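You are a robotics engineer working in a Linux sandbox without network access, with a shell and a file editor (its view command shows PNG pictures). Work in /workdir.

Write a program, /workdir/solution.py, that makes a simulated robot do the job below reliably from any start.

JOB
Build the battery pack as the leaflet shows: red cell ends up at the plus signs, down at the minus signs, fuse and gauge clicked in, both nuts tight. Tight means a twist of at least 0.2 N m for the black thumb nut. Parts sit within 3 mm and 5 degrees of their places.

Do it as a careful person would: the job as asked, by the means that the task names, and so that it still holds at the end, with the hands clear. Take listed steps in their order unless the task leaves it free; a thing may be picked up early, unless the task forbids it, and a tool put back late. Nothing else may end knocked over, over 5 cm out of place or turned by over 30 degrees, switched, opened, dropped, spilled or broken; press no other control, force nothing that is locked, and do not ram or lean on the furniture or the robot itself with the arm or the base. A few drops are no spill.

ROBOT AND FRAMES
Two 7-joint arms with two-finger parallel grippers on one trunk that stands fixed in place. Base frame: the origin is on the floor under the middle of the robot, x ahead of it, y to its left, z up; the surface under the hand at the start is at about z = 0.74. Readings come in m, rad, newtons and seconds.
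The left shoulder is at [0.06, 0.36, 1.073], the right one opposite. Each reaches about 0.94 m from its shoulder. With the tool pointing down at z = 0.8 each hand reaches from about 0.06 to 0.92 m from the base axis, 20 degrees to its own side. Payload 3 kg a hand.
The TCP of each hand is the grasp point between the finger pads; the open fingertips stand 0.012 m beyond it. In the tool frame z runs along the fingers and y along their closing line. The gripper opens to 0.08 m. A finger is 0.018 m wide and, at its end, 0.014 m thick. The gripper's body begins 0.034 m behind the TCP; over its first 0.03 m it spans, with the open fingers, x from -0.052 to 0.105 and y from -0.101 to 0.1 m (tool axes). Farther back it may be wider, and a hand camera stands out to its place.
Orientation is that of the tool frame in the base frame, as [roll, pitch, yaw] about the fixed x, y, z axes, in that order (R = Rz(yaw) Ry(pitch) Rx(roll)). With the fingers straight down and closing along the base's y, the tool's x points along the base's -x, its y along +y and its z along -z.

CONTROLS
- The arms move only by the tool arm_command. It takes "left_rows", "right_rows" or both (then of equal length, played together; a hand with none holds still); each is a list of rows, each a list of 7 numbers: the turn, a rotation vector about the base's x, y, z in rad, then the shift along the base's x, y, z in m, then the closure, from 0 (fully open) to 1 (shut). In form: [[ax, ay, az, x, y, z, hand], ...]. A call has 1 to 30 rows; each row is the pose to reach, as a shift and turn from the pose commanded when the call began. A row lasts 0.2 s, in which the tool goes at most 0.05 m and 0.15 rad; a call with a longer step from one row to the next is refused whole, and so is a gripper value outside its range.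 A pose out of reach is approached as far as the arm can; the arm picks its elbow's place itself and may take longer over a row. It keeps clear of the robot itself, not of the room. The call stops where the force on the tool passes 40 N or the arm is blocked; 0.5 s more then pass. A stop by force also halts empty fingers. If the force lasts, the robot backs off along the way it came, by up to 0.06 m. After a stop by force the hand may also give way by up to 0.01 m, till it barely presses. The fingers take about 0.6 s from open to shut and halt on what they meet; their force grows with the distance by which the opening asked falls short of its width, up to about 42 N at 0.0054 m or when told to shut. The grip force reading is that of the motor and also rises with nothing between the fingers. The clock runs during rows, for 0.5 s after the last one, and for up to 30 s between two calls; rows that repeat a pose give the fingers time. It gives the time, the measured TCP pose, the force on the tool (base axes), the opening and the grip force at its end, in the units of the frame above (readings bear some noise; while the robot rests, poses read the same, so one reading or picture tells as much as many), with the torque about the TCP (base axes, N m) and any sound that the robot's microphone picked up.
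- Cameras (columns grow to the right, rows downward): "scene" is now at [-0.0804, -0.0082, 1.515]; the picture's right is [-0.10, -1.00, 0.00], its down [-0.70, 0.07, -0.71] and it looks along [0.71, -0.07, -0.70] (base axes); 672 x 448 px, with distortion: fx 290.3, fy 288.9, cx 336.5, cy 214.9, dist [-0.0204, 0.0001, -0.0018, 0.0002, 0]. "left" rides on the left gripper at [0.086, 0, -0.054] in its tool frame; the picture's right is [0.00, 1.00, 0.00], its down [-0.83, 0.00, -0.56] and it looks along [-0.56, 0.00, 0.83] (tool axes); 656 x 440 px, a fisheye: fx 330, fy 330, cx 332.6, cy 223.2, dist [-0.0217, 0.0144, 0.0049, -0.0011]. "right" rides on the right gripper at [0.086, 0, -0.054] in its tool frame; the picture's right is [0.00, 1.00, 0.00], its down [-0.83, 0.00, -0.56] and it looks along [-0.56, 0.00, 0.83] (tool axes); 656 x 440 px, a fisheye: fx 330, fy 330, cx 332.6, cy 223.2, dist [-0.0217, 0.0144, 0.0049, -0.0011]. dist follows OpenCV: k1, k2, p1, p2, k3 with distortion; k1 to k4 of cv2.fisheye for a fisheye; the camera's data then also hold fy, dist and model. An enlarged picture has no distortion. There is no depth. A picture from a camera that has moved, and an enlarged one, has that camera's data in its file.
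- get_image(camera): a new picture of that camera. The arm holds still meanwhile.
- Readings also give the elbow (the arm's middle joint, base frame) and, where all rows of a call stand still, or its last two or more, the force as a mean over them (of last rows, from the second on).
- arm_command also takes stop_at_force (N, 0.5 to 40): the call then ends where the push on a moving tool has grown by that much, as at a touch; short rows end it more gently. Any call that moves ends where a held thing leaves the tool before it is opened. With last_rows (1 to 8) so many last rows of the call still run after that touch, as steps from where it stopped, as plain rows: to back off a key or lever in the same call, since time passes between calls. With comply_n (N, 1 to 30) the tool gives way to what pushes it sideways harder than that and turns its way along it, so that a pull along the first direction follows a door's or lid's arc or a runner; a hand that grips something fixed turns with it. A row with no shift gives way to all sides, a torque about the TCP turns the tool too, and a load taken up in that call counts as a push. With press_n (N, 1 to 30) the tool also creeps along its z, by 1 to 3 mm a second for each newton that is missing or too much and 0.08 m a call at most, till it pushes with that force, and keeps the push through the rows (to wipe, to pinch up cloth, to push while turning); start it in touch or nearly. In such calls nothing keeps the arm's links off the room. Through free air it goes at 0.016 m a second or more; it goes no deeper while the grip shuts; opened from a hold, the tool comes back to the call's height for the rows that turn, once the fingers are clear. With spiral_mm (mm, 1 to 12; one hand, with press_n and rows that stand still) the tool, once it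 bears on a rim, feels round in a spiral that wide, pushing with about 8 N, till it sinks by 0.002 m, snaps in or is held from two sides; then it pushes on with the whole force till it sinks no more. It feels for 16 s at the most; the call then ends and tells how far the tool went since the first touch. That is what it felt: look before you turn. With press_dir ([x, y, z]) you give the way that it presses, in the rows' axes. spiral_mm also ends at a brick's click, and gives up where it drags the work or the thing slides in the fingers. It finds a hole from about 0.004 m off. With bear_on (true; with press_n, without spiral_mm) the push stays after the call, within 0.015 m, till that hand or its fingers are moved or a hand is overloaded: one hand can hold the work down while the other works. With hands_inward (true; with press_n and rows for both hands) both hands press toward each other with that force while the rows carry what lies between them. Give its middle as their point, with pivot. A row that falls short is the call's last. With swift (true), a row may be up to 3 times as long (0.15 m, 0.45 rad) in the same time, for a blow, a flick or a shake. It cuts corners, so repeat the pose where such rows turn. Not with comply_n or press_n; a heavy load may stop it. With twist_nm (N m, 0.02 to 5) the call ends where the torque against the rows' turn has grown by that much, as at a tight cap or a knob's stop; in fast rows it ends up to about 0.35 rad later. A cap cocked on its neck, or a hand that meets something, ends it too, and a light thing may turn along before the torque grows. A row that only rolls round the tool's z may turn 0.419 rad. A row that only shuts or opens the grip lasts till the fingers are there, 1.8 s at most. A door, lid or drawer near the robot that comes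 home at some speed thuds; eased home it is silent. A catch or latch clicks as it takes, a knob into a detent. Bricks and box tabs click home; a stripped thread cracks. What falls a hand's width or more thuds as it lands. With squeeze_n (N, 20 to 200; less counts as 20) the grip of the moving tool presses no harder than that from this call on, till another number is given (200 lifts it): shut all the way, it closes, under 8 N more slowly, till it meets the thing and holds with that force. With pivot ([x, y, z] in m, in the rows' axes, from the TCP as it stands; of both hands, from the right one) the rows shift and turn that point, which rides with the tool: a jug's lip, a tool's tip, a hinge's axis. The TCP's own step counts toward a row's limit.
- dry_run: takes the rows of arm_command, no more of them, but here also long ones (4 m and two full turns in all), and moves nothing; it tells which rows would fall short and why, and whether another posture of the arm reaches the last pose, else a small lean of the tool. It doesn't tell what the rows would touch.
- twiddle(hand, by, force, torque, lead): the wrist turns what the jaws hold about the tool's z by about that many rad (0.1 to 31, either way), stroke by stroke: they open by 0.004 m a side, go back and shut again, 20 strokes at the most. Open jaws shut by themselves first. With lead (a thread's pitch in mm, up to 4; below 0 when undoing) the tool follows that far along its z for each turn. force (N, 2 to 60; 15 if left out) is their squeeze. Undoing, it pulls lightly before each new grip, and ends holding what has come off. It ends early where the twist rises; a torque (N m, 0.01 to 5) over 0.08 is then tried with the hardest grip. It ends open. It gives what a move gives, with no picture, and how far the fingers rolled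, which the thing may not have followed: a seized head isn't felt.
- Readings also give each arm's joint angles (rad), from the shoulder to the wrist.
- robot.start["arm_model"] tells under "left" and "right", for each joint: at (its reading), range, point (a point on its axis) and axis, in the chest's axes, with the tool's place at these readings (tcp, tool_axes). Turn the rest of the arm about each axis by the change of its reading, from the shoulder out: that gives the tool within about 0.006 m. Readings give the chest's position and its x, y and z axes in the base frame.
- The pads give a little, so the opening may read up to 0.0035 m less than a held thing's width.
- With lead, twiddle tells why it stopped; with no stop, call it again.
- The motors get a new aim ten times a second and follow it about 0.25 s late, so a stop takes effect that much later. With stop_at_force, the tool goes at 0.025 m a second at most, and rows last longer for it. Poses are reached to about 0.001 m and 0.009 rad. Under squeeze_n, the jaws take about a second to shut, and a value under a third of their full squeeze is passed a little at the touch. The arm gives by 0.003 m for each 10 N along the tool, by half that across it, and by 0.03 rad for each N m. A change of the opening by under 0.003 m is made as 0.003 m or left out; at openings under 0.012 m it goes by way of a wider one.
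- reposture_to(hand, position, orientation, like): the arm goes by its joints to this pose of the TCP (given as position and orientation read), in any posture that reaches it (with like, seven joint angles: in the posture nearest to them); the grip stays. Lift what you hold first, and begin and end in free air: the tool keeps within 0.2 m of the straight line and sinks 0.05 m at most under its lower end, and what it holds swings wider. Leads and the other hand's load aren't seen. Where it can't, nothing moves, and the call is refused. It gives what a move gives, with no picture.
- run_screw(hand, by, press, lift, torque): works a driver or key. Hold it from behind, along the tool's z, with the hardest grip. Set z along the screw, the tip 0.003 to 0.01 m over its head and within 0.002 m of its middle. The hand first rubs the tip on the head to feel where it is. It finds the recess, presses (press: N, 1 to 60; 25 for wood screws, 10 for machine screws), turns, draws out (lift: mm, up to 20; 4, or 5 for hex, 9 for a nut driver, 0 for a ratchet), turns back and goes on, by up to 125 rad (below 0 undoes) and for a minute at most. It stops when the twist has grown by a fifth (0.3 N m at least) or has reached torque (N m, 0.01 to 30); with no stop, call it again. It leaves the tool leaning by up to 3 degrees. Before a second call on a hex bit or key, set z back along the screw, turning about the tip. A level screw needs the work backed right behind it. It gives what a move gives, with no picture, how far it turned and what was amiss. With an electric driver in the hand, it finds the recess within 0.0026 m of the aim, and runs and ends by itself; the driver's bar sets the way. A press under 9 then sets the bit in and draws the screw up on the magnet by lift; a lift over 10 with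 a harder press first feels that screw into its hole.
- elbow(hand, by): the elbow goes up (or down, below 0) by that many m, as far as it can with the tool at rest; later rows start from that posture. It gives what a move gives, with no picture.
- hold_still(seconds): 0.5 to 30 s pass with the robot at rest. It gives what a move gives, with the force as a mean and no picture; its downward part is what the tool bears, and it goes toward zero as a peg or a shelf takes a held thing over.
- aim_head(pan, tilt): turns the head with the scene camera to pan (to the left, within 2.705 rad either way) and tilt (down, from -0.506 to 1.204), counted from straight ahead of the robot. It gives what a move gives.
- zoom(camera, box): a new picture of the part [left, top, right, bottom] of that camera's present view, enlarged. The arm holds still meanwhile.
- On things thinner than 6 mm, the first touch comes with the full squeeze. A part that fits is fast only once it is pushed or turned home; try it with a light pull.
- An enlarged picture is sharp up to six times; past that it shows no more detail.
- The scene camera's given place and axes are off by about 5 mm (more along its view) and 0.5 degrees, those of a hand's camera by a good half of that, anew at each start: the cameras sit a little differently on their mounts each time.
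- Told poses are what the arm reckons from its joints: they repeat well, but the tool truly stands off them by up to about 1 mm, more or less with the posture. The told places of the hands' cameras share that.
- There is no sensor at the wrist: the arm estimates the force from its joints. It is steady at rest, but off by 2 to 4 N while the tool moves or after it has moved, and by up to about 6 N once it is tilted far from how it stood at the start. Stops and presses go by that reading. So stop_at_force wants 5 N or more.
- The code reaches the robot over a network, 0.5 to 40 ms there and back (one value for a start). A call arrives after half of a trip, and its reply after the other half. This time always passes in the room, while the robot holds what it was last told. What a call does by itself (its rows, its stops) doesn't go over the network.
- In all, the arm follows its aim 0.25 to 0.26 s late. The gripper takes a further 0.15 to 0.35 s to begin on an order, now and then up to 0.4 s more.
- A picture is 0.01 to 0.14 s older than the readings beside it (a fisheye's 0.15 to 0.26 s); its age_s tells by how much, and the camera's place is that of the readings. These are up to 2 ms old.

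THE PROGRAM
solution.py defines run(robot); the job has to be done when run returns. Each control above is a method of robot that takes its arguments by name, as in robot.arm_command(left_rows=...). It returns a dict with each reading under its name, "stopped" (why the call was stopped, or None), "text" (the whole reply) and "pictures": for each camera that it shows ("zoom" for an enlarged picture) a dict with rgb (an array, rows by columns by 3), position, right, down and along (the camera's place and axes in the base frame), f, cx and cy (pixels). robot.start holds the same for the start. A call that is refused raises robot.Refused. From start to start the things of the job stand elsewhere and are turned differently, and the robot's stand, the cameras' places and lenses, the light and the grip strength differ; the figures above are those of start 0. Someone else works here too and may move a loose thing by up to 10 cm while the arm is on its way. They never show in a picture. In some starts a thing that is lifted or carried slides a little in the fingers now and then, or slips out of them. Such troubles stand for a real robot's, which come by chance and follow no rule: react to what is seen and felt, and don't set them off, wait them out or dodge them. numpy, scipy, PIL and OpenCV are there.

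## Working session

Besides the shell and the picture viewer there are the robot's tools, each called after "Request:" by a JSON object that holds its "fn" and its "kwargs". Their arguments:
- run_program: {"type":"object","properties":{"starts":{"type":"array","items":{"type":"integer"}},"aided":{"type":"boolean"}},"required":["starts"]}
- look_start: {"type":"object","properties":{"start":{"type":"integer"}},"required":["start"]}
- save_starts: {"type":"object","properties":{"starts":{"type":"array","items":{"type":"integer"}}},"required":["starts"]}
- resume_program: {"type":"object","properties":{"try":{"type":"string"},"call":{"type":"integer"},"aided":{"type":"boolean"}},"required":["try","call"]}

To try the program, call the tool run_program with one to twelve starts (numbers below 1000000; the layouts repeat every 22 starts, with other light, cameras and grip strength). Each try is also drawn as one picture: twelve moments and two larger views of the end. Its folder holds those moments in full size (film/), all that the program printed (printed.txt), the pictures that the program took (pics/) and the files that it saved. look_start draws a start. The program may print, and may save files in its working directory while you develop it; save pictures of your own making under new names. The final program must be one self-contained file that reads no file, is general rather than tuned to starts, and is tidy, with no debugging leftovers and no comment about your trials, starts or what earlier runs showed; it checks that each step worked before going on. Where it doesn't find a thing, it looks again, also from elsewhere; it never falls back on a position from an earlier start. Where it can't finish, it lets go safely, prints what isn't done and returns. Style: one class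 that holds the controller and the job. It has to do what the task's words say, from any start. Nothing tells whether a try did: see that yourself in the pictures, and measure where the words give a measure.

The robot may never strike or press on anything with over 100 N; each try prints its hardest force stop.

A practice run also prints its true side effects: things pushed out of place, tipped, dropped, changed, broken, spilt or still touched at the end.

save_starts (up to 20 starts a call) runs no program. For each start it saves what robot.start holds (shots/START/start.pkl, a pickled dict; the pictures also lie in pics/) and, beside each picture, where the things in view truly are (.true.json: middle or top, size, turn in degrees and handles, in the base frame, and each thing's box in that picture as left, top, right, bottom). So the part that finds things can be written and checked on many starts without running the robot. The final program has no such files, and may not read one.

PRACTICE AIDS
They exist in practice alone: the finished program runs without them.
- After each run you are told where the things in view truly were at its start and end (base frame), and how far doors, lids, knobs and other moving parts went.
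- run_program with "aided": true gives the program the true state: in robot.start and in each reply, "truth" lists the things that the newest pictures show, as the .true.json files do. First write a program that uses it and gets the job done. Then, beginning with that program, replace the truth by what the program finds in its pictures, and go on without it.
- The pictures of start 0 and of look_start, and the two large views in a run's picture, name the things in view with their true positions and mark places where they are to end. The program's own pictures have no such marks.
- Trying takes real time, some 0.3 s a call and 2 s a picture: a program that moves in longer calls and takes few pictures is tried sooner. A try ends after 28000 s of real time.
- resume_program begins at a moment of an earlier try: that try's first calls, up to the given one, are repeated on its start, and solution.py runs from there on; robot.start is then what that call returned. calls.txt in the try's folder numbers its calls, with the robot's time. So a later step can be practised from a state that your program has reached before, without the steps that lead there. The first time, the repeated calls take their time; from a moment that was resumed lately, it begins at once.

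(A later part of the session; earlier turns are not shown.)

```bash
cd /workdir; cat src/d_vision.py src/f_plan.py
```

```text
    # ------------------------------------------------------------ fitting models to pictures

    @staticmethod
    def pixels(view, points):
        local = carry(inverse(view["pose"]), points)
        return local[..., :2] / np.maximum(local[..., 2:], 1e-3) * view["f"] + view["centre"]

    @staticmethod
    def crossings(planes, eye, points):
        """Where the rays from the eye (0) through the points (1) enter and leave a convex solid."""
        slope = (points - eye) @ planes[:, :3].T
        reach = -(planes[:, :3] @ eye + planes[:, 3] + 0.06 * MM) / np.where(abs(slope) < 1e-12, 1e-12, slope)
        return (np.where(slope <= -1e-12, reach, -np.inf).max(1),
                np.where(slope > -1e-12, reach, np.inf).min(1))

    def outline(self, model, place, view, others=(), least=0.0):
        """The model's edge samples that the view shows, with their pixels, normals and colour mixes.

        Details narrower than least, or than a few pixels, are left out."""
        eye = carry(inverse(place), view["pose"][:3, 3])
        scale = view["f"] / np.linalg.norm(eye)
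        sight = unit(eye - model["point"])
        one, two = (sight * model["face1"]).sum(1), (sight * model["face2"]).sum(1)
        on_rim = (one * two <= 0) & (model["rim"] >= 0)
        mix = np.where(on_rim, model["rim"], np.where(np.minimum(one, two) > 0.2, model["crease"], -1))
        index = np.flatnonzero((mix >= 0) & (model["girth"] > max(least, 3 / scale)))
        points, mix, shown = model["point"][index], mix[index], np.ones(len(index), bool)
        for planes in model["planes"]:
            enter, leave = self.crossings(planes, eye, points)
            shown &= (enter >= leave) | (enter >= 1) | (leave <= 0)
            mix[(enter < leave) & (enter >= 1) & on_rim[index]] = ANY
        world, own = carry(place, points), shown.copy()
        for other, where in [*others, *view["screens"]]:
            back = inverse(where)
            for planes in other["planes"]:
                enter, leave = self.crossings(planes, carry(back, view["pose"][:3, 3]), carry(back, world))
                shown &= (enter >= leave) | (enter >= 0.99) | (leave <= 0)
        pixel = self.pixels(view, world)
        along = self.pixels(view, carry(place, points + MM * model["tangent"][index])) - pixel
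        outward = self.pixels(view, carry(place, points + 0.1 * MM * unit(model["out"][index]))) - pixel
        normal = unit(along[:, ::-1] * [1, -1])
        normal *= np.sign((normal * outward).sum(1))[:, None]
        shown &= ((pixel > 3) & (pixel < np.array(view["log"].shape[1::-1]) - 4)).all(1)
        weight = model["weight"][index] * np.minimum(1, np.linalg.norm(along, axis=1) / (scale * MM)) ** 2
        return dict(point=points[shown], pixel=pixel[shown], normal=normal[shown], mix=mix[shown],
                    weight=weight[shown], scale=scale, seen=weight[shown].sum() / (weight[own].sum() + 1e-9))

    @staticmethod
    def seek_edges(view, line, reach):
        """Adds to each sample the three best edges within reach pixels along its normal."""
        steps = np.arange(-int(reach) - 3, int(reach) + 4)
        along = line["normal"][:, ::-1] * [1, -1]
        profile = 0
        for aside in (-1.5, 0, 1.5):
            at = ((line["pixel"] + aside * along)[:, None] + steps[:, None] * line["normal"][:, None])
            at = at.astype(np.float32)
            profile = profile + cv2.remap(view["log"], at[..., 0], at[..., 1], cv2.INTER_LINEAR,
                                          borderMode=cv2.BORDER_REPLICATE) / 3
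        fall = -ndimage.gaussian_filter1d(profile, 1.0, axis=1, order=1, mode="nearest")
        plain = np.linalg.norm(ndimage.gaussian_filter1d(np.exp(profile), 1.0, axis=1, order=1, mode="nearest"),
                               axis=2)
        strength = np.where((line["mix"] == ANY)[:, None], 0.6 * np.linalg.norm(fall, axis=2),
                            np.einsum("nsc,nc->ns", fall, MIXES[line["mix"]]))
        peak = np.zeros_like(strength)
        peak[:, 2:-2] = np.where((strength >= ndimage.maximum_filter1d(strength, 3, axis=1))
                                 & (strength > 0.02), strength, 0)[:, 2:-2]
        rows = np.arange(len(peak))[:, None]
        best = np.argsort(-peak, axis=1)[:, :3]
        value = peak[rows, best]
        best = np.clip(best, 2, len(steps) - 3)
        best += np.argmax([plain[rows, best + k] for k in (-1, 0, 1)], axis=0) - 1
        before, here, after = (plain[rows, best + k] for k in (-1, 0, 1))
        offset = np.clip(0.5 * (after - before) / np.maximum(2 * here - before - after, 1e-6), -1, 1)
        line["found"] = np.where(value > 0.25 * value[:, :1], steps[best] + offset, np.inf)
        line["trust"] = np.minimum(1, value / 0.06)

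    def adjust(self, scene, spread, reaches, start=None):
        """Finds the numbers for which the (model, place, view, others) of scene(numbers) match their pictures.

        spread tells how far each number may be from zero, reaches how far edges are sought in each round.
        Returns the numbers and the share of the expected edges that was found."""
        numbers = np.zeros(len(spread)) if start is None else np.array(start, float)
        share = 0.0
        for reach in reaches:
            lines = [self.outline(*sight, least=0.7 * reach) for sight in scene(numbers)]
            used = [k for k, line in enumerate(lines) if len(line["point"]) > 3]
            if not used:
                return numbers, 0.0
            for k, sight in enumerate(scene(numbers)):
                if k in used:
                    self.seek_edges(sight[2], lines[k], max(2.5, max(reach, 0.35 * MM) * lines[k]["scale"]))
            found, trust, weight = (np.concatenate([lines[k][name] for k in used])
                                    for name in ("found", "trust", "weight"))
            scale = np.concatenate([np.full(len(lines[k]["point"]), lines[k]["scale"]) for k in used])

            def offsets(values):
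                sights = scene(values)
                return np.concatenate([((self.pixels(sights[k][2], carry(sights[k][1], lines[k]["point"]))
                                         - lines[k]["pixel"]) * lines[k]["normal"]).sum(1) for k in used])

            origin = numbers
            slopes = np.stack([offsets(origin + 1e-5 * axis) / 1e-5 for axis in np.eye(len(spread))], 1)
            rows = np.arange(len(found))
            for tightness in (1.2, 1.0, 0.8, 0.6, 0.5):
                limit = np.maximum(1.6, tightness * reach * scale)
                misses = np.clip(found - (slopes @ (numbers - origin))[:, None], -1e3, 1e3)
                votes = trust * np.maximum(0, 1 - (misses / limit[:, None]) ** 2) ** 2
                choice = votes.argmax(1)
                miss, vote = misses[rows, choice], votes[rows, choice]
                weighted = slopes.T * (vote * weight / (0.6 * limit) ** 2)
                numbers = numbers + np.linalg.solve(weighted @ slopes + np.diag(1 / np.square(spread)),
                                                    weighted @ miss - numbers / np.square(spread))
            votes = trust * np.maximum(0, 1 - (misses / np.maximum(limit, 0.35 * MM * scale)[:, None]) ** 2) ** 2
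            share = votes.max(1) @ weight / weight.sum()
        return numbers, share

    def fit(self, model, place, views, others=(), spread=(8, 8, 2, 3, 3, 10), reach=3, about=None, finest=0.3):
        """Refines a model's place from pictures; spread is in mm and degrees, reach in mm.

        Returns the place with the share of the model's edges that was found."""
        reaches = [r * MM for r in (6, 4, 3, 2, 1.4, 1, 0.6, 0.4, 0.3) if finest <= r <= reach]
        change, share = self.adjust(
            lambda values: [(model, nudged(place, values, about), view, others) for view in views],
            spreads(spread), reaches)
        return nudged(place, change, about), share

    def search(self, model, rest, view, spots, yaws, blur, others=()):
        """Scores a model at each spot by the picture's edges; returns the scores and the best place at each."""
        scale = view["f"] / np.linalg.norm(spots.mean(0) - view["pose"][:3, 3])
        sigma = max(0.8, blur * scale)
        smooth = cv2.GaussianBlur(view["log"], (0, 0), sigma)
        slopes = np.stack([cv2.Sobel(smooth, cv2.CV_32F, *axis) for axis in ((1, 0), (0, 1))], 2) * sigma / 8
        size = np.array(smooth.shape[1::-1])
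        scores, places = np.zeros(len(spots)), pose(spots)
        tiles = np.unique((spots[:, :2] - spots[:, :2].min(0)) // 0.07, axis=0, return_inverse=True)[1].ravel()
        for tile in range(tiles.max() + 1):
            index = np.flatnonzero(tiles == tile)
            middle = spots[index].mean(0)
            for turned in spun(yaws) @ rest:
                line = self.outline(model, shifted(turned, middle), view, others, 2 * blur)
                if line["weight"].sum() < 6:
                    continue
                total = np.cumsum(line["weight"])
                some = np.searchsorted(total, np.linspace(0, total[-1], 91)[:-1] + 1e-6)
                pixel = self.pixels(view, spots[index, None] + carry(turned, line["point"][some]))
                column, row = np.clip(pixel + 0.5, 0, size - 1).astype(int).transpose(2, 0, 1)
                fall = -np.einsum("snkc,nk->snc", slopes[row, column], line["normal"][some])
                strength = np.where(line["mix"][some] == ANY, 0.4 * np.linalg.norm(fall, axis=2),
                                    np.einsum("snc,nc->sn", fall, MIXES[line["mix"][some]]))
                score = np.tanh(strength / 0.12).mean(1)
                better = score > scores[index]
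                scores[index[better]] = score[better]
                places[index[better], :3, :3] = turned[:3, :3]
        return scores, places


    # ------------------------------------------------------------ planning hops

    def handling(self, kind, grips, places, relief, rise=0.05, sweep=0):
        """What it costs to hold a part at each place, and the tool's pose there, by hand, place and grip.

        With sweep, the hand must be able to turn the part through that many degrees there."""
        tools = places[:, None, None] @ self.kinds[kind]["spins"] @ grips["frames"][:, None]
        cost = np.full((2,) + tools.shape[:3], np.inf)
        down = tools[..., 2, 2] < -0.55
        for side, hand in enumerate(self.SIDES):
            cost[side][down] = np.maximum(*(self.strain(hand, shifted(tools[down], up * Z)) for up in (0, rise)))
        some = np.isfinite(cost).any(0)
        openings = np.broadcast_to(grips["widths"][:, None] + PLAY, some.shape)
        cost[:, some] += self.crowding(relief, tools[some], openings[some])
        cost = ndimage.maximum_filter1d(cost, 1 + sweep * self.kinds[kind]["turns"] // 360, mode="wrap")
        place, grip = np.indices(tools.shape[:2])
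        return cost.min(-1), tools[place, grip, cost.argmin(-1)]

    def taking(self, part, grips, relief):
        """Like handling, where the part lies; what has failed before costs more."""
        cost, tools = self.handling(part["kind"], grips, part["place"][None], relief)
        for tool in part["failed"]:
            cost += 2 * np.exp(-np.linalg.norm(tools - tool, axis=(-2, -1)) / 0.3)
        return cost + grips["costs"], tools

    def clearings(self, kind, rests, relief):
        """Free places on the mat where a part can be set down, resting in one of these ways."""
        facts = self.kinds[kind]
        turns = self.holder @ spun(np.arange(0, 360 / facts["turns"], 30))
        level = np.uint8(abs(relief[0] - self.holder[2, 3]) < 1.5 * MM)
        spots = carry(self.holder, np.mgrid[-360:361:10, -170:121:10, 0:1].reshape(3, -1).T * MM)
        local = carry(inverse(self.holder), spots)
        spots = spots[(abs(local[:, 0]) > 0.13) | (local[:, 1] < -0.07)]
        room = self.height(cv2.distanceTransform(level, cv2.DIST_L2, 5), spots) * MM
        score = np.minimum(room, facts["radius"] + 0.04) - 0.12 * np.linalg.norm(spots[:, :2] - (0.62, 0), axis=1)
        chosen = []
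        for _ in range(8):
            chosen.append(spots[score.argmax()])
            score[np.linalg.norm(spots - chosen[-1], axis=1) < 0.06] = -1
        places = np.concatenate([
            pose(np.array(chosen)[:, None] - carry(rest, self.models[kind]["extent"])[:, 2].min() * Z,
                 (turns @ rest)[:, :3, :3]).reshape(-1, 4, 4) for rest in rests])
        on_mat = (self.height(self.floor, carry(places, facts["skin"])) > self.holder[2, 3] - 2 * MM).all(1)
        return places[on_mat & (self.gap(relief[14], places, facts["skin"]) > -1.5 * MM)]

    def nests(self, kind, relief):
        """Places in the foam blocks or the fuse's stand where a part stays upright, each with a cost."""
        if kind == "fuse":
            return [(self.spot(*FUSE_STAND) @ pose(-4 * MM * Z, turn(X * tilt * DEG)) @ pose(7 * MM * Z), abs(tilt) / 4)
                    for tilt in (0, 3, -3, 6, -6)]
        facts = self.kinds[kind]
        empty = [at for at in FOAMS if self.height(relief[14], self.spot(*at)[:3, 3]) < self.holder[2, 3] + 0.024]
        return [(self.spot(*at, z) @ turned @ rest, 0) for (z, rest), at, turned
                in product(facts.get("nests", ()), empty, spun(np.arange(0, 360 / facts["turns"], 30)))]

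    def plan(self, part, goals, penalties=0.0, aside=None):
        """The best next hop of a part on its way to one of the goals; None if there is no way.

        With aside, which tells the places that may be used, the hop ends on a stage in any case."""
        kind, facts, relief = part["kind"], self.kinds[part["kind"]], self.relief([part])
        grips = facts["grips"]
        first, takes = self.taking(part, grips, relief)
        rough = "rough" in facts and first.min() > 2 * HOP
        ends, puts = self.handling(kind, grips, goals, relief, *((0.03, STROKE) if kind == "nut" else (0.07, 0)))
        ends += np.reshape(penalties, (-1, 1)) + np.where(grips["weak"], np.inf, 0)
        purposes = ["goal"] * len(goals)
        if aside or (first + ends).min() > HOP:
            clearings = self.clearings(kind, facts.get("stands", facts["rests"]), relief)
            stages, prices = map(np.array, zip(*[(place, 0) for place in clearings] + self.nests(kind, relief)))
            nests = np.arange(len(stages)) >= len(clearings)
            stops, rests = self.handling(kind, grips, stages, relief)
            onward = np.full((len(stages), 1), np.inf)
            for _ in range(3):
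                ending = np.concatenate([ends, stops + onward], 1).min(1, keepdims=True)
                onward = (HOP + prices + (stops + grips["costs"] + ending).min((0, 2)))[:, None]
            if aside:
                onward = np.where(aside(stages)[:, None], np.minimum(onward, 30), np.inf)
            if rough:
                grips, onward[nests] = facts["snatches"], np.inf
                first, takes = self.taking(part, grips, relief)
                stops, rests = self.handling(kind, grips, stages, relief)
            direct = not (aside or rough)
            purposes = purposes * direct + ["nest" if nest else "stage" for nest in nests]
            ends = np.concatenate([ends] * direct + [stops + onward], 1)
            puts = np.concatenate([puts] * direct + [rests], 1)
        total = first + ends
        if not np.isfinite(total).any():
            return None
        side, place, grip = np.unravel_index(total.argmin(), total.shape)
        take, put = takes[side, 0, grip], puts[side, place, grip]
        return dict(part=part, hand=list(self.SIDES)[side], width=grips["widths"][grip], rough=rough, cost=total.min(),
                    take=take, place=put @ inverse(take) @ part["place"], purpose=purposes[place])
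```

```bash
cd /workdir; cat src/e_survey.py
```

```text
    # ------------------------------------------------------------ finding the kit

    def spot(self, x, y, z=0.0):
        """A frame at this place, given in mm in the holder's frame."""
        return self.holder @ pose(np.multiply((x, y, z), MM))

    def lay_out(self):
        """Sets the things that stay in place by the holder's place, and maps their heights."""
        self.scenery = [(self.models["rails"], self.holder), (self.models["stand"], self.spot(*FUSE_STAND))]
        self.scenery += [(self.models["foam"], self.spot(*at)) for at in FOAMS]
        self.floor = np.full(self.CELLS, self.holder[2, 3] - 8 * MM, np.float32)
        self.raise_relief(self.floor, self.models["mat"], self.holder)
        self.ground = self.floor.copy()
        self.ground[:, :max(0, int((self.holder[1, 3] - WALL - self.CORNER[1]) / MM))] = 2
        for model, place in self.scenery + [self.leaflet]:
            self.raise_relief(self.ground, model, place)

    def the(self, kind):
        for part in self.parts:
            if part["kind"] == kind:
                return part
        raise RuntimeError(f"the {kind} is lost")

    def item(self, part):
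        return self.models[part["kind"]], part["place"]

    def find_holder(self):
        self.ground = np.full(self.CELLS, MAT_TOP + 0.12, np.float32)
        model = self.models["holder"]
        for hand, x, y in (("right", 0.75, -0.05), ("left", 0.75, 0.15), ("right", 0.75, -0.3), ("right", 0.55, 0)):
            self.travel(hand, pose((x - 0.19, y, 1.05), DOWN), 0.08)
            view = self.snap(hand, np.array([x, y, MAT_TOP]), 0.3)
            grid = np.mgrid[x - 0.18:x + 0.18:0.003, y - 0.24:y + 0.24:0.003, MAT_TOP:1].reshape(3, -1).T
            scores, places = self.search(model, pose(), view, grid, [-90], 2 * MM)
            place, share = self.fit(model, places[scores.argmax()], [view], spread=(8, 8, 5, 0.5, 0.5, 5), reach=6)
            if share > 0.55:
                self.holder, self.parts = place, [dict(kind="holder", place=place, built=True, failed=[])]
                self.leaflet = (shape([(np.vstack([oblong(600, 200, 0, (0, 250)), oblong(600, 150, 320, (0, 275))]),
                                        ANY, None)], spacing=50), shifted(place, -8 * MM * Z))
                return self.lay_out()
        raise RuntimeError("the holder was not found")

    def calibrate(self, hand):
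        """Finds how the hand's camera truly sits, from pictures of the holder all round."""
        model, centre, seen = self.models["holder"], pose(0.05 * Z), []
        for sight in [(1, 0, -0.8), (0.3, 1, -1), (0, 0, -1), (0.3, -1, -1)][::-self.SIDES[hand]]:
            view = self.look_from(hand, self.spot(0, 0, 45)[:3, 3], 0.1, 0.24, sight)
            if view:
                place, _ = self.fit(model, self.holder, [view], spread=(8, 8, 8, 1, 1, 2), reach=6)
                place, share = self.fit(model, place, [view], spread=(4, 4, 4, 1, 1, 1), reach=4)
                if share > 0.6:
                    seen.append((view["told"], inverse(view["pose"]) @ place @ centre))
        if len(seen) < 2:
            raise RuntimeError(f"the {hand} camera does not show the holder")
        square = shifted(spun(-90), (*self.holder[:2, 3], MAT_TOP))

        def misses(values):
            back, skew = inverse(nudged(square, values[:6]) @ centre), nudged(pose(), values[6:])
            errors = [back @ told @ skew @ found for told, found in seen]
            return np.concatenate([np.append(error[:3, 3] / (0.3 * MM), turn_of(error) / (0.1 * DEG)) for error in errors]
                                  + [values / spreads((10, 10, 0.5, 0.05, 0.05, 0.1, 2.5, 2.5, 2.5, 0.3, 0.3, 0.3))])

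        values = least_squares(misses, np.zeros(12), loss="soft_l1", f_scale=2, x_scale=MM).x
        self.holder, self.skew[hand] = nudged(square, values[:6]), nudged(pose(), values[6:])
        self.the("holder")["place"] = self.holder
        self.lay_out()

    def find_leaflet(self, views):
        """Finds the card that stands behind the mat, so that the hands can keep off it."""
        model, best = self.models["leaflet"], 0.5
        spots = carry(self.holder, np.mgrid[-150:150:4, 140:260:4, -6:-5].reshape(3, -1).T * MM)
        for view in views:
            scores, places = self.search(model, spun(-90), view, spots, np.arange(-14, 15, 2), 3 * MM)
            place, share = self.fit(model, places[scores.argmax()], views, spread=(8, 8, 1, 1, 1, 3), reach=6)
            if share > best:
                best, self.leaflet = share, (model, place)
        self.lay_out()

    def colour_at(self, view, points):
        pixel = self.pixels(view, points).reshape(-1, 1, 2).astype(np.float32)
        return cv2.remap(view["log"], pixel, None, cv2.INTER_LINEAR, borderValue=(np.nan,) * 3).reshape(-1, 3)

    def tinted(self, view, colour):
        """The picture's pixels that have a colour (mix, least value, share), judged against the mat's."""
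        colours = self.colour_at(view, carry(self.holder, np.mgrid[-370:370:6, -180:130:6, 0:1].reshape(3, -1).T * MM))
        colours = colours[np.isfinite(colours[:, 0])]
        if len(colours) > 1000 or view["hand"] not in self.mat_colour:
            self.mat_colour[view["hand"]] = np.median(colours, 0)
        return np.float32((view["log"] - self.mat_colour[view["hand"]]) @ np.float32(colour[0]) > colour[1])

    def footprint(self, view, items):
        """The picture's pixels that these (model, place) cover."""
        mask = np.zeros(view["log"].shape[:2], np.uint8)
        for model, place in items:
            for corners in model["corners"]:
                points = carry(place, corners)
                if carry(inverse(view["pose"]), points)[:, 2].min() > 0.01:
                    cv2.fillConvexPoly(mask, cv2.convexHull(self.pixels(view, points).round().astype(np.int32)), 1)
        return mask

    def around(self, point, but=None, reach=0.17):
        """The (model, place) of the things near a point."""
        items = self.scenery + [self.item(part) for part in self.parts if part is not but]
        return [item for item in items if np.linalg.norm(item[1][:2, 3] - point[:2]) < reach]

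    def guesses(self, kind, view, but=None):
        """Places at which a picture may show a part of this kind."""
        model, facts, guesses = self.models[kind], self.kinds[kind], []
        known = [self.item(part) for part in self.parts if part is not but]
        colour = facts["colours"][0]
        fixed = [self.leaflet] + self.scenery * (kind != "cell")
        mask = self.tinted(view, colour) * (1 - self.footprint(view, view["screens"] + known + fixed))
        step = 4 * MM if facts["radius"] > 0.05 else 2 * MM
        eye = view["pose"][:3, 3]
        grid = np.mgrid[eye[0] - 0.4:eye[0] + 0.4:step, eye[1] - 0.4:eye[1] + 0.4:step, 0:1].reshape(3, -1).T
        grid = grid[(carry(inverse(self.holder), grid)[:, 1] > -0.23) & (self.height(self.ground, grid) < MAT_TOP + 0.03)]
        grid[:, 2] = self.height(self.floor, grid)
        for rest in facts["rests"]:
            if kind == "cell":
                guesses += [self.spot(*at, 32.5) @ rest for at in FOAMS]
            extent = carry(rest, model["extent"])
            spots, width = grid - extent[:, 2].min() * Z, np.ptp(extent, axis=0)[:2].min()
            dense = cv2.blur(mask, (int(width * view["f"] / (eye[2] - MAT_TOP)) + 1,) * 2)
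            pixel = self.pixels(view, spots + carry(rest, facts["middle"])[2] * Z)
            spots = spots[ndimage.map_coordinates(dense, pixel.T[::-1], order=0) > colour[2]]
            if not len(spots):
                continue
            arc = 360 / facts["turns"] if abs(rest[2, 2]) > 0.5 else 360
            yaws = [0] if arc < 20 else np.arange(0, arc, min(12, 1.5 * step / facts["radius"] / DEG))
            scores, places = self.search(model, rest, view, spots, yaws, 0.6 * step, known)
            for _ in range(facts["count"] + 2):
                if scores.max() < 0.25:
                    break
                place = places[scores.argmax()]
                guesses.append(place)
                if kind in ("hood", "board"):
                    guesses.append(place @ spun(180))
                scores[np.linalg.norm(spots - place[:3, 3], axis=1) < 0.6 * width] = 0
        return [guess for guess in guesses if abs(self.pixels(view, guess[:3, 3]) / mask.shape[::-1] - 0.5).max() < 0.55]

    def examine(self, kind, place, views, but=None, reach=4, coloured=True):
        """Fits a part that is at rest to the pictures; returns its place and how well it matches."""
        model, facts = self.models[kind], self.kinds[kind]
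        others = self.around(place[:3, 3], but)
        rise, tilt = (0.05, 0.05) if facts["radius"] < 0.05 and len(views) == 1 else (3, 6)
        yaw = 0.01 if kind == "cell" and abs(place[2, 2]) > 0.9 else 8
        place, share = self.fit(model, place, views, others, (6, 6, rise, tilt, tilt, yaw), reach,
                                finest=0.6 if kind == "nut" else 0.3)
        top = carry(place, model["extent"])[:, 2].max()
        taller = [(other, where) for other, where in others if carry(where, other["extent"])[:, 2].max() > top]
        inside = [self.footprint(view, [(model, place)]) * (1 - self.footprint(view, taller + view["screens"]))
                  for view in views]
        fill = min(sum((self.tinted(view, colour) * mask).sum() for view, mask in zip(views, inside)) / colour[2]
                   for colour in facts["colours"]) / (1 + sum(mask.sum() for mask in inside))
        seen = max(self.outline(model, place, view, others)["seen"] for view in views)
        if seen < 0.3 or kind == "cell" and not self.right_way_round(place, views[0]):
            return place, 0.0
        return place, share * min(1, fill if coloured else 1) * min(1, 0.5 + 0.7 * seen)

    def right_way_round(self, place, view):
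        """Whether the end of a cell that faces the camera is red just if it should be."""
        end = np.sign(carry(inverse(place), view["pose"][:3, 3])[2])
        colours = self.colour_at(view, carry(place, circle(11.4, 32.2 * end) * MM))
        return abs(place[2, 2]) < 0.9 or (np.median(colours @ MIXES[RED]) > 0.25) == (end > 0)

    def clashes(self, kind, place, but=None):
        """Whether a part at this place would lie inside another thing."""
        points = carry(place, np.vstack([self.kinds[kind]["skin"], self.kinds[kind]["middle"]]))
        for model, where in self.around(place[:3, 3], but):
            local = carry(inverse(where), points)
            if model is not self.models["foam"] and any(
                    ((local @ planes[:, :3].T + planes[:, 3]).max(1) < -3 * MM).any() for planes in model["planes"]):
                return True
        return any(part["kind"] == kind and np.linalg.norm(part["place"][:3, 3] - place[:3, 3]) < 0.015
                   for part in self.parts if part is not but)

    def missing(self):
        return [kind for kind, facts in self.kinds.items()
                if sum(part["kind"] == kind for part in self.parts) < facts["count"]]

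    def middle(self, kind, place):
        return carry(place, self.kinds[kind]["middle"])

    def look(self, point, radius, distance, sight):
        """A picture of a point by the hand on its side, or else by the other."""
        for hand in sorted(self.SIDES, key=lambda hand: -self.SIDES[hand] * point[1]):
            view = None if self.held[hand] else self.look_from(hand, point, radius, distance, sight)
            if view:
                return view
        return None

    def study(self, kind, place, but=None):
        """Looks closely from two sides; returns how the part lies there and how well that matches."""
        facts, middle = self.kinds[kind], self.middle(kind, place)
        views = [self.look(middle, facts["radius"] + 0.02, 0.2, (0.45, side, -1)) for side in (0.55, -0.55)]
        views = [view for view in views if view]
        if not views:
            return place, 0.0
        guesses = [place] + [guess for view in views for guess in self.guesses(kind, view, but)]
        best = max((self.examine(kind, guess, views, but) for guess in guesses), key=lambda finding: finding[1])
        if kind == "gauge":
            body = best[0] @ pose(6.5 * MM * Z)
            guesses = [nudged(best[0], np.append(0 * X, X * roll * DEG), body) @ half
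                       for roll in (0, 90, 180, 270) for half in spun([0, 180])]
            best = max([best] + [self.examine(kind, guess, views, but, 2) for guess in guesses],
                       key=lambda finding: finding[1])
        return best

    def scan(self, views):
        """Adds the missing parts that these pictures show; small and doubtful ones get a closer look."""
        findings = {kind: [] for kind in self.missing()}
        for kind, found in findings.items():
            for view in sorted(views, key=lambda view: -self.tinted(view, self.kinds[kind]["colours"][0]).sum()):
                if kind in self.missing():
                    reach = 6 if self.kinds[kind]["radius"] > 0.05 else 3
                    found += [self.examine(kind, guess, [view], reach=reach) for guess in self.guesses(kind, view)]
                    found.sort(key=lambda finding: -finding[1])
                    self.admit(kind, found, 0.8)
            self.admit(kind, found, 0.57)
        for kind, found in findings.items():
            tried = []
            for place, match in found:
                middle = self.middle(kind, place)
                if match > 0.2 and len(tried) < 3 and kind in self.missing() and not self.clashes(kind, place) \
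                        and all(np.linalg.norm(middle - other) > 0.02 for other in tried):
                    tried.append(middle)
                    self.admit(kind, [self.study(kind, place)], 0.45, studied=True)

    def admit(self, kind, findings, least, studied=False):
        for place, match in findings if studied or kind not in ("fuse", "gauge") else []:
            if match > least and kind in self.missing() and not self.clashes(kind, place):
                self.parts.append(dict(kind=kind, place=place, built=False, match=match, failed=[]))

    def survey(self):
        self.find_holder()
        views = []
        for hand, columns in (("right", (120, 380)), ("left", (-100, -310))):
            self.calibrate(hand)
            for column, y in ((0, 80), (1, 80), (1, -95), (0, -95)):
                views.append(self.look_from(hand, self.spot(columns[column], y, 10)[:3, 3], 0.18, 0.32, (0.3, 0, -1)))
        self.find_leaflet([view for view in views[::4] if view])
        self.scan([view for view in views if view])
        self.seek(self.holder[:3, 3])

    def seek(self, point):
        """Looks for what is missing from ever other places, beginning over this point."""
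        stations = [self.spot(x, y)[:3, 3] for x in range(-420, 500, 180) for y in (110, -30, -170)]
        stations.sort(key=lambda station: np.linalg.norm(station - point))
        looks = [(point, (0.3, side, -1)) for side in (0, 0.6, -0.6)]
        for point, sight in looks + [(station, (0.1, side, -1)) for side in (0, 0.5) for station in stations]:
            if self.missing():
                self.scan([view for view in [self.look(point, 0.15, 0.28, sight)] if view])
```

```bash
cd /workdir; cat src/g_handle.py src/h_plug.py
```

```text
    # ------------------------------------------------------------ taking and placing

    def lower(self, hand, goal, step=2.5 * MM, force=7):
        """Moves gently to a pose unless something is touched; returns how far above it the tool is then."""
        self.glide(hand, goal, step, stop_at_force=force)
        return self.tool(hand)[2, 3] - goal[2, 3]

    def press(self, hand, force, rows=3, **options):
        self.play(hand, [self.aim[hand]] * rows, press_n=force, press_dir=[0, 0, -1], **options)
        self.aim[hand] = shifted(self.aim[hand], -0.3 * MM * force * Z)

    def rise(self, hand, height):
        self.glide(hand, shifted(self.aim[hand], height * Z), 0.015, rest=2)
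        self.settle(hand)

    def apart(self, kind, one, other):
        """How far two places of a part are from each other, in m and degrees, its symmetry aside."""
        turned = one @ self.kinds[kind]["spins"]
        angle = np.linalg.norm(turn_of(turned[:, :3, :3] @ other[:3, :3].T), axis=1).min()
        if kind in ("cell", "nut"):
            angle = np.arccos(np.clip(one[:3, 2] @ other[:3, 2], -1, 1))
        return np.linalg.norm(self.middle(kind, one) - self.middle(kind, other)), angle / DEG

    def forget(self, part):
        """Strikes out a part that is not where it was thought to be, and looks for it."""
        self.parts = [other for other in self.parts if other is not part]
        self.seek(self.middle(part["kind"], part["place"]) * [1, 1, 0] + MAT_TOP * Z)

    def take(self, hop):
        """Looks at the part from just above and grips it; returns whether it is in the hand."""
        part, hand = hop["part"], hop["hand"]
        kind, opening = part["kind"], hop["width"] + PLAY
        grip = inverse(part["place"]) @ hop["take"]
        height = max(0.035, 0.014 - self.gap(self.relief()[5], hop["take"], self.finger_points(opening)))
        self.travel(hand, shifted(hop["take"], height * Z), opening)
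        view = self.snap(hand, self.middle(kind, part["place"]), self.kinds[kind]["radius"] + 0.012)
        place, match = self.examine(kind, part["place"], [view], part, coloured=False)
        if match < 0.4:
            self.forget(part)
            return False
        moved, turned = self.apart(kind, place, part["place"])
        part["place"] = place
        if moved > 5 * MM or turned > 6:
            return False
        tool = place @ grip
        self.glide(hand, shifted(tool, height * Z))
        feel = 1.5 * MM * (kind == "fuse" and abs(place[2, 2]) < 0.5)
        self.lower(hand, shifted(tool, 4 * MM * Z), 4 * MM)
        short = self.lower(hand, shifted(tool, -feel * Z), MM, 5)
        if short < 3.5 * MM + feel:
            if feel:
                self.glide(hand, shifted(self.tool(hand), 0.7 * MM * Z))
            offset = inverse(tool) @ self.tool(hand)
            self.set_jaws(hand, 0)
            least = max(2 * MM, hop["width"] * (0.4 if hop["rough"] else 1) - 4.5 * MM)
            if least < self.opening(hand) < hop["width"] + 2 * MM:
                self.held[hand] = (part, grip @ pose(offset[:3, 3] * [1, 0, 1], turn(turn_of(offset) * Y)))
                return True
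            self.set_jaws(hand, opening)
        part["failed"].append(hop["take"])
        self.rise(hand, height)
        return False

    def check_grip(self, hand, view, rough):
        """Measures how the held part sits between the fingers."""
        part, grip = self.held[hand]
        model, tool = self.models[part["kind"]], view["tool"]
        others, expected = self.around(tool[:3, 3], part), tool @ inverse(grip)
        spread = (4, 2, 4, 10, 10, 15) if rough else (3, 1, 3, 1, 5, 1)
        best = (None, 0.0)
        for pitch, slide, aside in product((0, 12, -12, 25, -25), (0, -2, 2, 5, 10), (0, 2.5, -2.5)):
            if best[1] < (0.5 if pitch else 0.7) and not (pitch and aside):
                guess = nudged(expected, spreads((aside, 0, slide, 0, pitch, 0)), tool)
                place, share = self.fit(model, guess, [view], others, spread, 3, tool)
                change = inverse(place) @ expected
                share -= 0.3 * np.linalg.norm(turn_of(change)) + 15 * np.linalg.norm(change[:3, 3]) * (not rough)
                best = max(best, (place, share), key=lambda found: found[1])
        if best[1] < 0.3 or self.opening(hand) < 2 * MM:
            raise RuntimeError(f"the {part['kind']} is not held as it should be")
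        self.held[hand] = (part, inverse(best[0]) @ tool)

    def hover(self, hand, place, aside=0.0, rough=False):
        """Takes the held part to just above all that stands round a place, and checks the grip there.

        Returns a picture of both, and the height."""
        part, grip = self.held[hand]
        facts, relief = self.kinds[part["kind"]], self.relief([part])
        height = max(0.0, -self.gap(relief[14], place, facts["skin"])) + 0.009
        over = shifted(place, height * Z - aside * self.holder[:3, 1])
        self.travel(hand, over @ grip)
        middle = (self.middle(part["kind"], over) + place[:3, 3]) / 2
        view = self.snap(hand, middle, facts["radius"] + 0.02 + height / 3)
        self.check_grip(hand, view, rough)
        return view, height

    def drift(self, hand, view, support, near):
        """The small motion that takes a support (model, place) to where the picture shows it."""
        part, grip = self.held[hand]
        others = [item for item in self.around(near, part) if item[0] is not support[0]]
        others.append((self.models[part["kind"]], view["tool"] @ inverse(grip)))
        place, share = self.fit(*support, [view], others, (1.5, 1.5, 1, 0.2, 0.2, 0.4), 3, pose(near))
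        return place @ inverse(support[1]) if share > 0.35 else pose()

    def touch(self, point, hands):
        """Sets the shut fingertips on a point from above; returns the hand and how far above the point they are."""
        yaw, pitch = (grid.ravel() for grid in np.meshgrid(np.arange(-180, 180, 15) * DEG, np.arange(-32, 33, 4) * DEG))
        tools = pose(axes=turn(np.outer(yaw, Z)) @ turn(np.outer(pitch, Y)) @ DOWN)
        tips = carry(tools, np.array([[-6.5, 0, 12], [6.5, 0, 12]]) * MM)
        tools = shifted(tools, point - np.where((abs(pitch) < 0.05)[:, None], tips.mean(1), tips[
            np.arange(len(tips)), tips[..., 2].argmin(1)]))
        cost = self.crowding(self.relief(), shifted(tools, 3 * MM * Z), np.zeros(len(tools))) + (pitch / 0.3) ** 2
        costs = np.array([cost + self.strain(hand, tools) for hand in hands])
        side, best = np.unravel_index(costs.argmin(), costs.shape)
        if not np.isfinite(costs.min()):
            raise RuntimeError("no finger reaches there")
        self.travel(hands[side], shifted(tools[best], 0.02 * Z), 0.0)
        return hands[side], self.lower(hands[side], shifted(tools[best], -8 * MM * Z), 1.5 * MM, 5) - 8 * MM

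    def let_go(self, hand, opening):
        if self.held[hand]:
            part, grip = self.held[hand]
            part["place"], self.held[hand] = self.tool(hand) @ inverse(grip), None
        self.set_jaws(hand, opening)

    def set_down(self, hand, place, rough):
        """Lowers the held part until it touches the mat at a place."""
        view, height = self.hover(hand, place, rough=rough)
        tool = shifted(view["tool"], -height * Z) if rough else place @ self.held[hand][1]
        self.glide(hand, shifted(tool, height * Z), 0.02, rest=1)
        self.lower(hand, shifted(tool, -4 * MM * Z), 1.5 * MM, 5)

    def park(self, hand):
        """Sets the held part down on a free spot of the mat, as it hangs in the fingers, and lets go."""
        part, grip = self.held[hand]
        relief, hanging = self.relief([part]), inverse(self.holder) @ self.tool(hand) @ inverse(grip)
        rests = spun(np.arange(0, 360, 360 / min(12, self.kinds[part["kind"]]["turns"]))) @ pose(axes=hanging[:3, :3])
        tools = self.clearings(part["kind"], rests, relief) @ grip
        tools = np.concatenate([shifted(tools, lift * MM * Z) for lift in (3, 8, 16)])
        cost = (self.strain(hand, shifted(tools, 0.04 * Z)) + self.strain(hand, tools) + 300 * tools[:, 2, 3]
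                + self.crowding(relief, tools, np.full(len(tools), self.opening(hand) + PLAY)))
        if not np.isfinite(cost).any():
            raise RuntimeError(f"there is no room to set the {part['kind']} down")
        self.travel(hand, shifted(tools[cost.argmin()], 0.03 * Z))
        self.lower(hand, shifted(tools[cost.argmin()], -0.02 * Z), 2 * MM, 5)
        self.let_go(hand, self.opening(hand) + PLAY)

    def put(self, hand, place, support):
        """Lowers the held part to a place on or in its support (model, place), feeling for it if need be."""
        kind = self.held[hand][0]["kind"]
        for _ in range(4):
            view, height = self.hover(hand, place, 0.055 * (self.kinds[kind]["radius"] > 0.05))
            tool = self.drift(hand, view, support, place[:3, 3]) @ place @ self.held[hand][1]
            self.glide(hand, shifted(tool, height * Z), 0.02, rest=1)
            self.settle(hand)
            for _ in range(3):
                if self.lower(hand, tool, 1.2 * MM if kind == "gauge" else 2.5 * MM) < 2 * MM:
                    return
                before = self.tool(hand)
                self.press(hand, 8, spiral_mm=3)
                if self.tool(hand)[2, 3] < tool[2, 3] + 2 * MM:
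                    return
                if before[2, 3] - self.tool(hand)[2, 3] < 3 * MM:
                    break
                tool[:2, 3] = self.tool(hand)[:2, 3]
        raise RuntimeError(f"the {kind} does not go in")

    # ------------------------------------------------------------ plugging in

    def distance(self, hand, tools):
        """How near a hand comes to the other one at each of these poses."""
        other = self.OTHER[hand]
        points = np.vstack([self.finger_points(0.08), self.finger_points(0.0), self.palm_skin])[::3]
        tree = cKDTree(carry(self.tool(other), points))
        return tree.query(carry(tools, points), distance_upper_bound=0.2)[0].min(1)

    def insight(self, model, place, view, others):
        """How firmly a view fixes a model's shifts (by mm) and turns (by degrees), as an information matrix."""
        line = self.outline(model, place, view, others)
        slopes = np.stack([((self.pixels(view, carry(nudged(place, change), line["point"])) - line["pixel"])
                            * line["normal"]).sum(1) for change in np.diag(spreads(np.ones(6)))], 1)
        return slopes.T @ (slopes * line["weight"][:, None])

    def watch(self, hand, seat):
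        """Brings the free hand to where its camera adds most to the view of the hand that holds a plug."""
        other, (part, grip), view = self.OTHER[hand], self.held[hand], self.snap(hand, seat[:3, 3], 0.03)
        model, place, relief = self.models[part["kind"]], view["tool"] @ inverse(grip), self.relief([part])
        others = self.around(seat[:3, 3], part, 0.12)
        known = self.insight(model, place, view, others) + np.diag([1, 1, 1, 0.1, 0.1, 0.1])
        tips = np.array([[1, 0, 0, 0, -0.12, 0], [0, 1, 0, 0.12, 0, 0], [0, 0, 0, 0, 0, 0.12]])
        options = []
        for distance in (0.2, 0.27, 0.35):
            tools, costs = self.viewpoints(other, seat[:3, 3], distance, relief, 48)
            tools, costs = tools[np.isfinite(costs)], costs[np.isfinite(costs)]
            for tool, cost, gap in zip(tools, costs, self.distance(other, tools)):
                if gap > 0.05:
                    eye = dict(view, pose=self.eye(other, tool), f=2000, centre=np.zeros(2))
                    eye["centre"] = 328 - self.pixels(eye, seat[:3, 3])
                    doubt = np.linalg.inv(known + self.insight(model, place, eye, others))
                    slots = self.outline(self.models["socket"], seat, eye, others + [(model, place)])
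                    options.append((0.15 * cost + 0.5 * np.log(np.trace(tips @ doubt @ tips.T)) - slots["seen"], tool))
        for _, tool in sorted(options, key=lambda option: option[0])[:20]:
            poses = self.route(other, tool, relief, 0.08)
            if poses and self.distance(other, np.array(poses)).min() > 0.04:
                self.closure[other] = 0.0
                self.play(other, poses + [tool] * 2)
                return True
        return False

    def line_up(self, hand, base, socket, hands):
        """Measures the held plug and the thing it goes into with these hands' cameras.

        Returns the tool's pose at which the plug is home."""
        part, grip = self.held[hand]
        model, tool, about = self.models[part["kind"]], self.tool(hand), pose((base["place"] @ socket)[:3, 3])
        views = [self.snap(eye, about[:3, 3] + 6 * MM * Z, 0.028) for eye in hands]
        plug = tool @ inverse(grip)

        def scene(values):
            sights = []
            for view in views:
                error = nudged(pose(), values[12:] * (view["hand"] != hand), about)
                below = (self.models[base["kind"]], error @ nudged(base["place"], values[:6], about))
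                above = (model, error @ nudged(plug, values[6:12]))
                fingers = [(screen, error @ where) for screen, where in views[0]["screens"]]
                sights += [(*below, view, [above, self.item(self.the("holder"))] + fingers), (*above, view, [below] + fingers)]
            return sights

        spread = spreads((1, 1, 1, 0.5, 0.5, 0.5, 1, 1, 1, 3, 3, 3, 1.5, 1.5, 1.5, 0.2, 0.2, 0.2))
        values, share = self.adjust(scene, spread, np.array([3, 2, 1.4, 1, 0.6, 0.4, 0.4]) * MM)
        if share > 0.4:
            self.held[hand] = (part, inverse(nudged(plug, values[6:12])) @ tool)
            base["place"] = nudged(base["place"], values[:6], about)
        return base["place"] @ socket @ self.held[hand][1]

    def feed(self, hand, home, start, firmly):
        """Steps the tool straight down toward home; firmly, until the plug snaps in. Returns whether it is in.

        The board rocks if the push strays toward its front, so the arm's sideways give is made good at each step."""
        give = 0.15 * MM * (Z + home[:3, 2] * home[2, 2]) * [1, 1, 0]
        unloaded, trim = self.force(hand)[2], (self.aim[hand] - home)[:3, 3] * [1, 1, 0]
        height, load, off, free = start, 0.0, self.tool(hand)[:3, 3] - home[:3, 3], start
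        while load < (24 if firmly else 4) and height > (-22 if firmly else -0.5) * MM:
            trim += 0.5 * (0.4 * MM * self.holder[:3, 1] * (firmly and load > 3) - off) * [1, 1, 0]
            if self.play(hand, [shifted(home, trim + height * Z - give * max(0, load - 2))] * 2) or self.now.get("heard"):
                break
            load, off = self.force(hand)[2] - unloaded, self.tool(hand)[:3, 3] - home[:3, 3]
            height -= (0.8 if load < 5 else 1.3) * MM
            free = off[2] if load < 5.5 else free
            if load > 14 and free - off[2] < 0.5 * MM:
                break
        return "snap" in str(self.now.get("heard")) if firmly else self.tool(hand)[2, 3] < home[2, 3] + 1.5 * MM

    def plug(self, hand, base, socket):
        """Puts the held plug into the board or the stand, at the place socket in that thing's frame."""
        kind, firmly = self.held[hand][0]["kind"], base["kind"] == "board"
        clear = (10 if firmly else 7) * MM
        self.hover(hand, base["place"] @ socket)
        self.glide(hand, shifted(self.line_up(hand, base, socket, [hand]), (clear + 2 * MM) * Z), 0.01, rest=2)
        hands = [hand] + [self.OTHER[hand]] * self.watch(hand, base["place"] @ socket)
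        for _ in range(4):
            for _ in range(2):
                home = self.line_up(hand, base, socket, hands)
                self.glide(hand, shifted(home, clear * Z), 5 * MM, rest=2)
                self.settle(hand)
            if self.feed(hand, home, clear - 0.8 * MM, firmly):
                return
            self.glide(hand, shifted(home, clear * Z), 2 * MM, rest=2)
        raise RuntimeError(f"the {kind} does not go into the {base['kind']}")

    # ------------------------------------------------------------ screwing on

    def screw_on(self, hand, place, opening):
        """Sets the held nut on its post and turns it about that, stroke by stroke, until it is tight."""
        arc = np.linspace(0, STROKE, 17)
        view, height = self.hover(hand, place @ spun(STROKE / 2))
        place = self.drift(hand, view, self.item(self.the("holder")), place[:3, 3]) @ place
        tools = place @ spun(STROKE / 2 - arc) @ self.held[hand][1]
        self.glide(hand, shifted(tools[0], height * Z), 0.02, rest=1)
        self.settle(hand)
        if self.lower(hand, shifted(tools[0], -4 * MM * Z), MM, 5) < 1.5 * MM:
            raise RuntimeError("the nut has missed its post")
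        tools = shifted(tools, (self.tool(hand)[2, 3] - tools[0, 2, 3] - 0.8 * MM) * Z)
        turned, twists = 0.0, [0.3, 0.42, 0.42, 0.24]
        for stroke in range(32):
            poses = shifted(tools, -np.outer(np.minimum((turned + arc) / 360, THREAD - 1), MM * Z))
            tight = "torque" in str(self.play(hand, poses[1:], twist_nm=twists[0]))
            reached = np.linalg.norm(poses - self.tool(hand), axis=(1, 2)).argmin()
            turned += arc[reached]
            self.let_go(hand, opening)
            if turned > 360 * (THREAD - 1.5) and (tight or twists[0] > 0.4 or stroke == 24 and twists[1:]):
                del twists[0]
            if not twists:
                return
            self.play(hand, poses[reached::-1])
            self.set_jaws(hand, 0)
            if self.opening(hand) < 0.02:
                break
        self.set_jaws(hand, opening)
        raise RuntimeError("the nut does not get tight")
```

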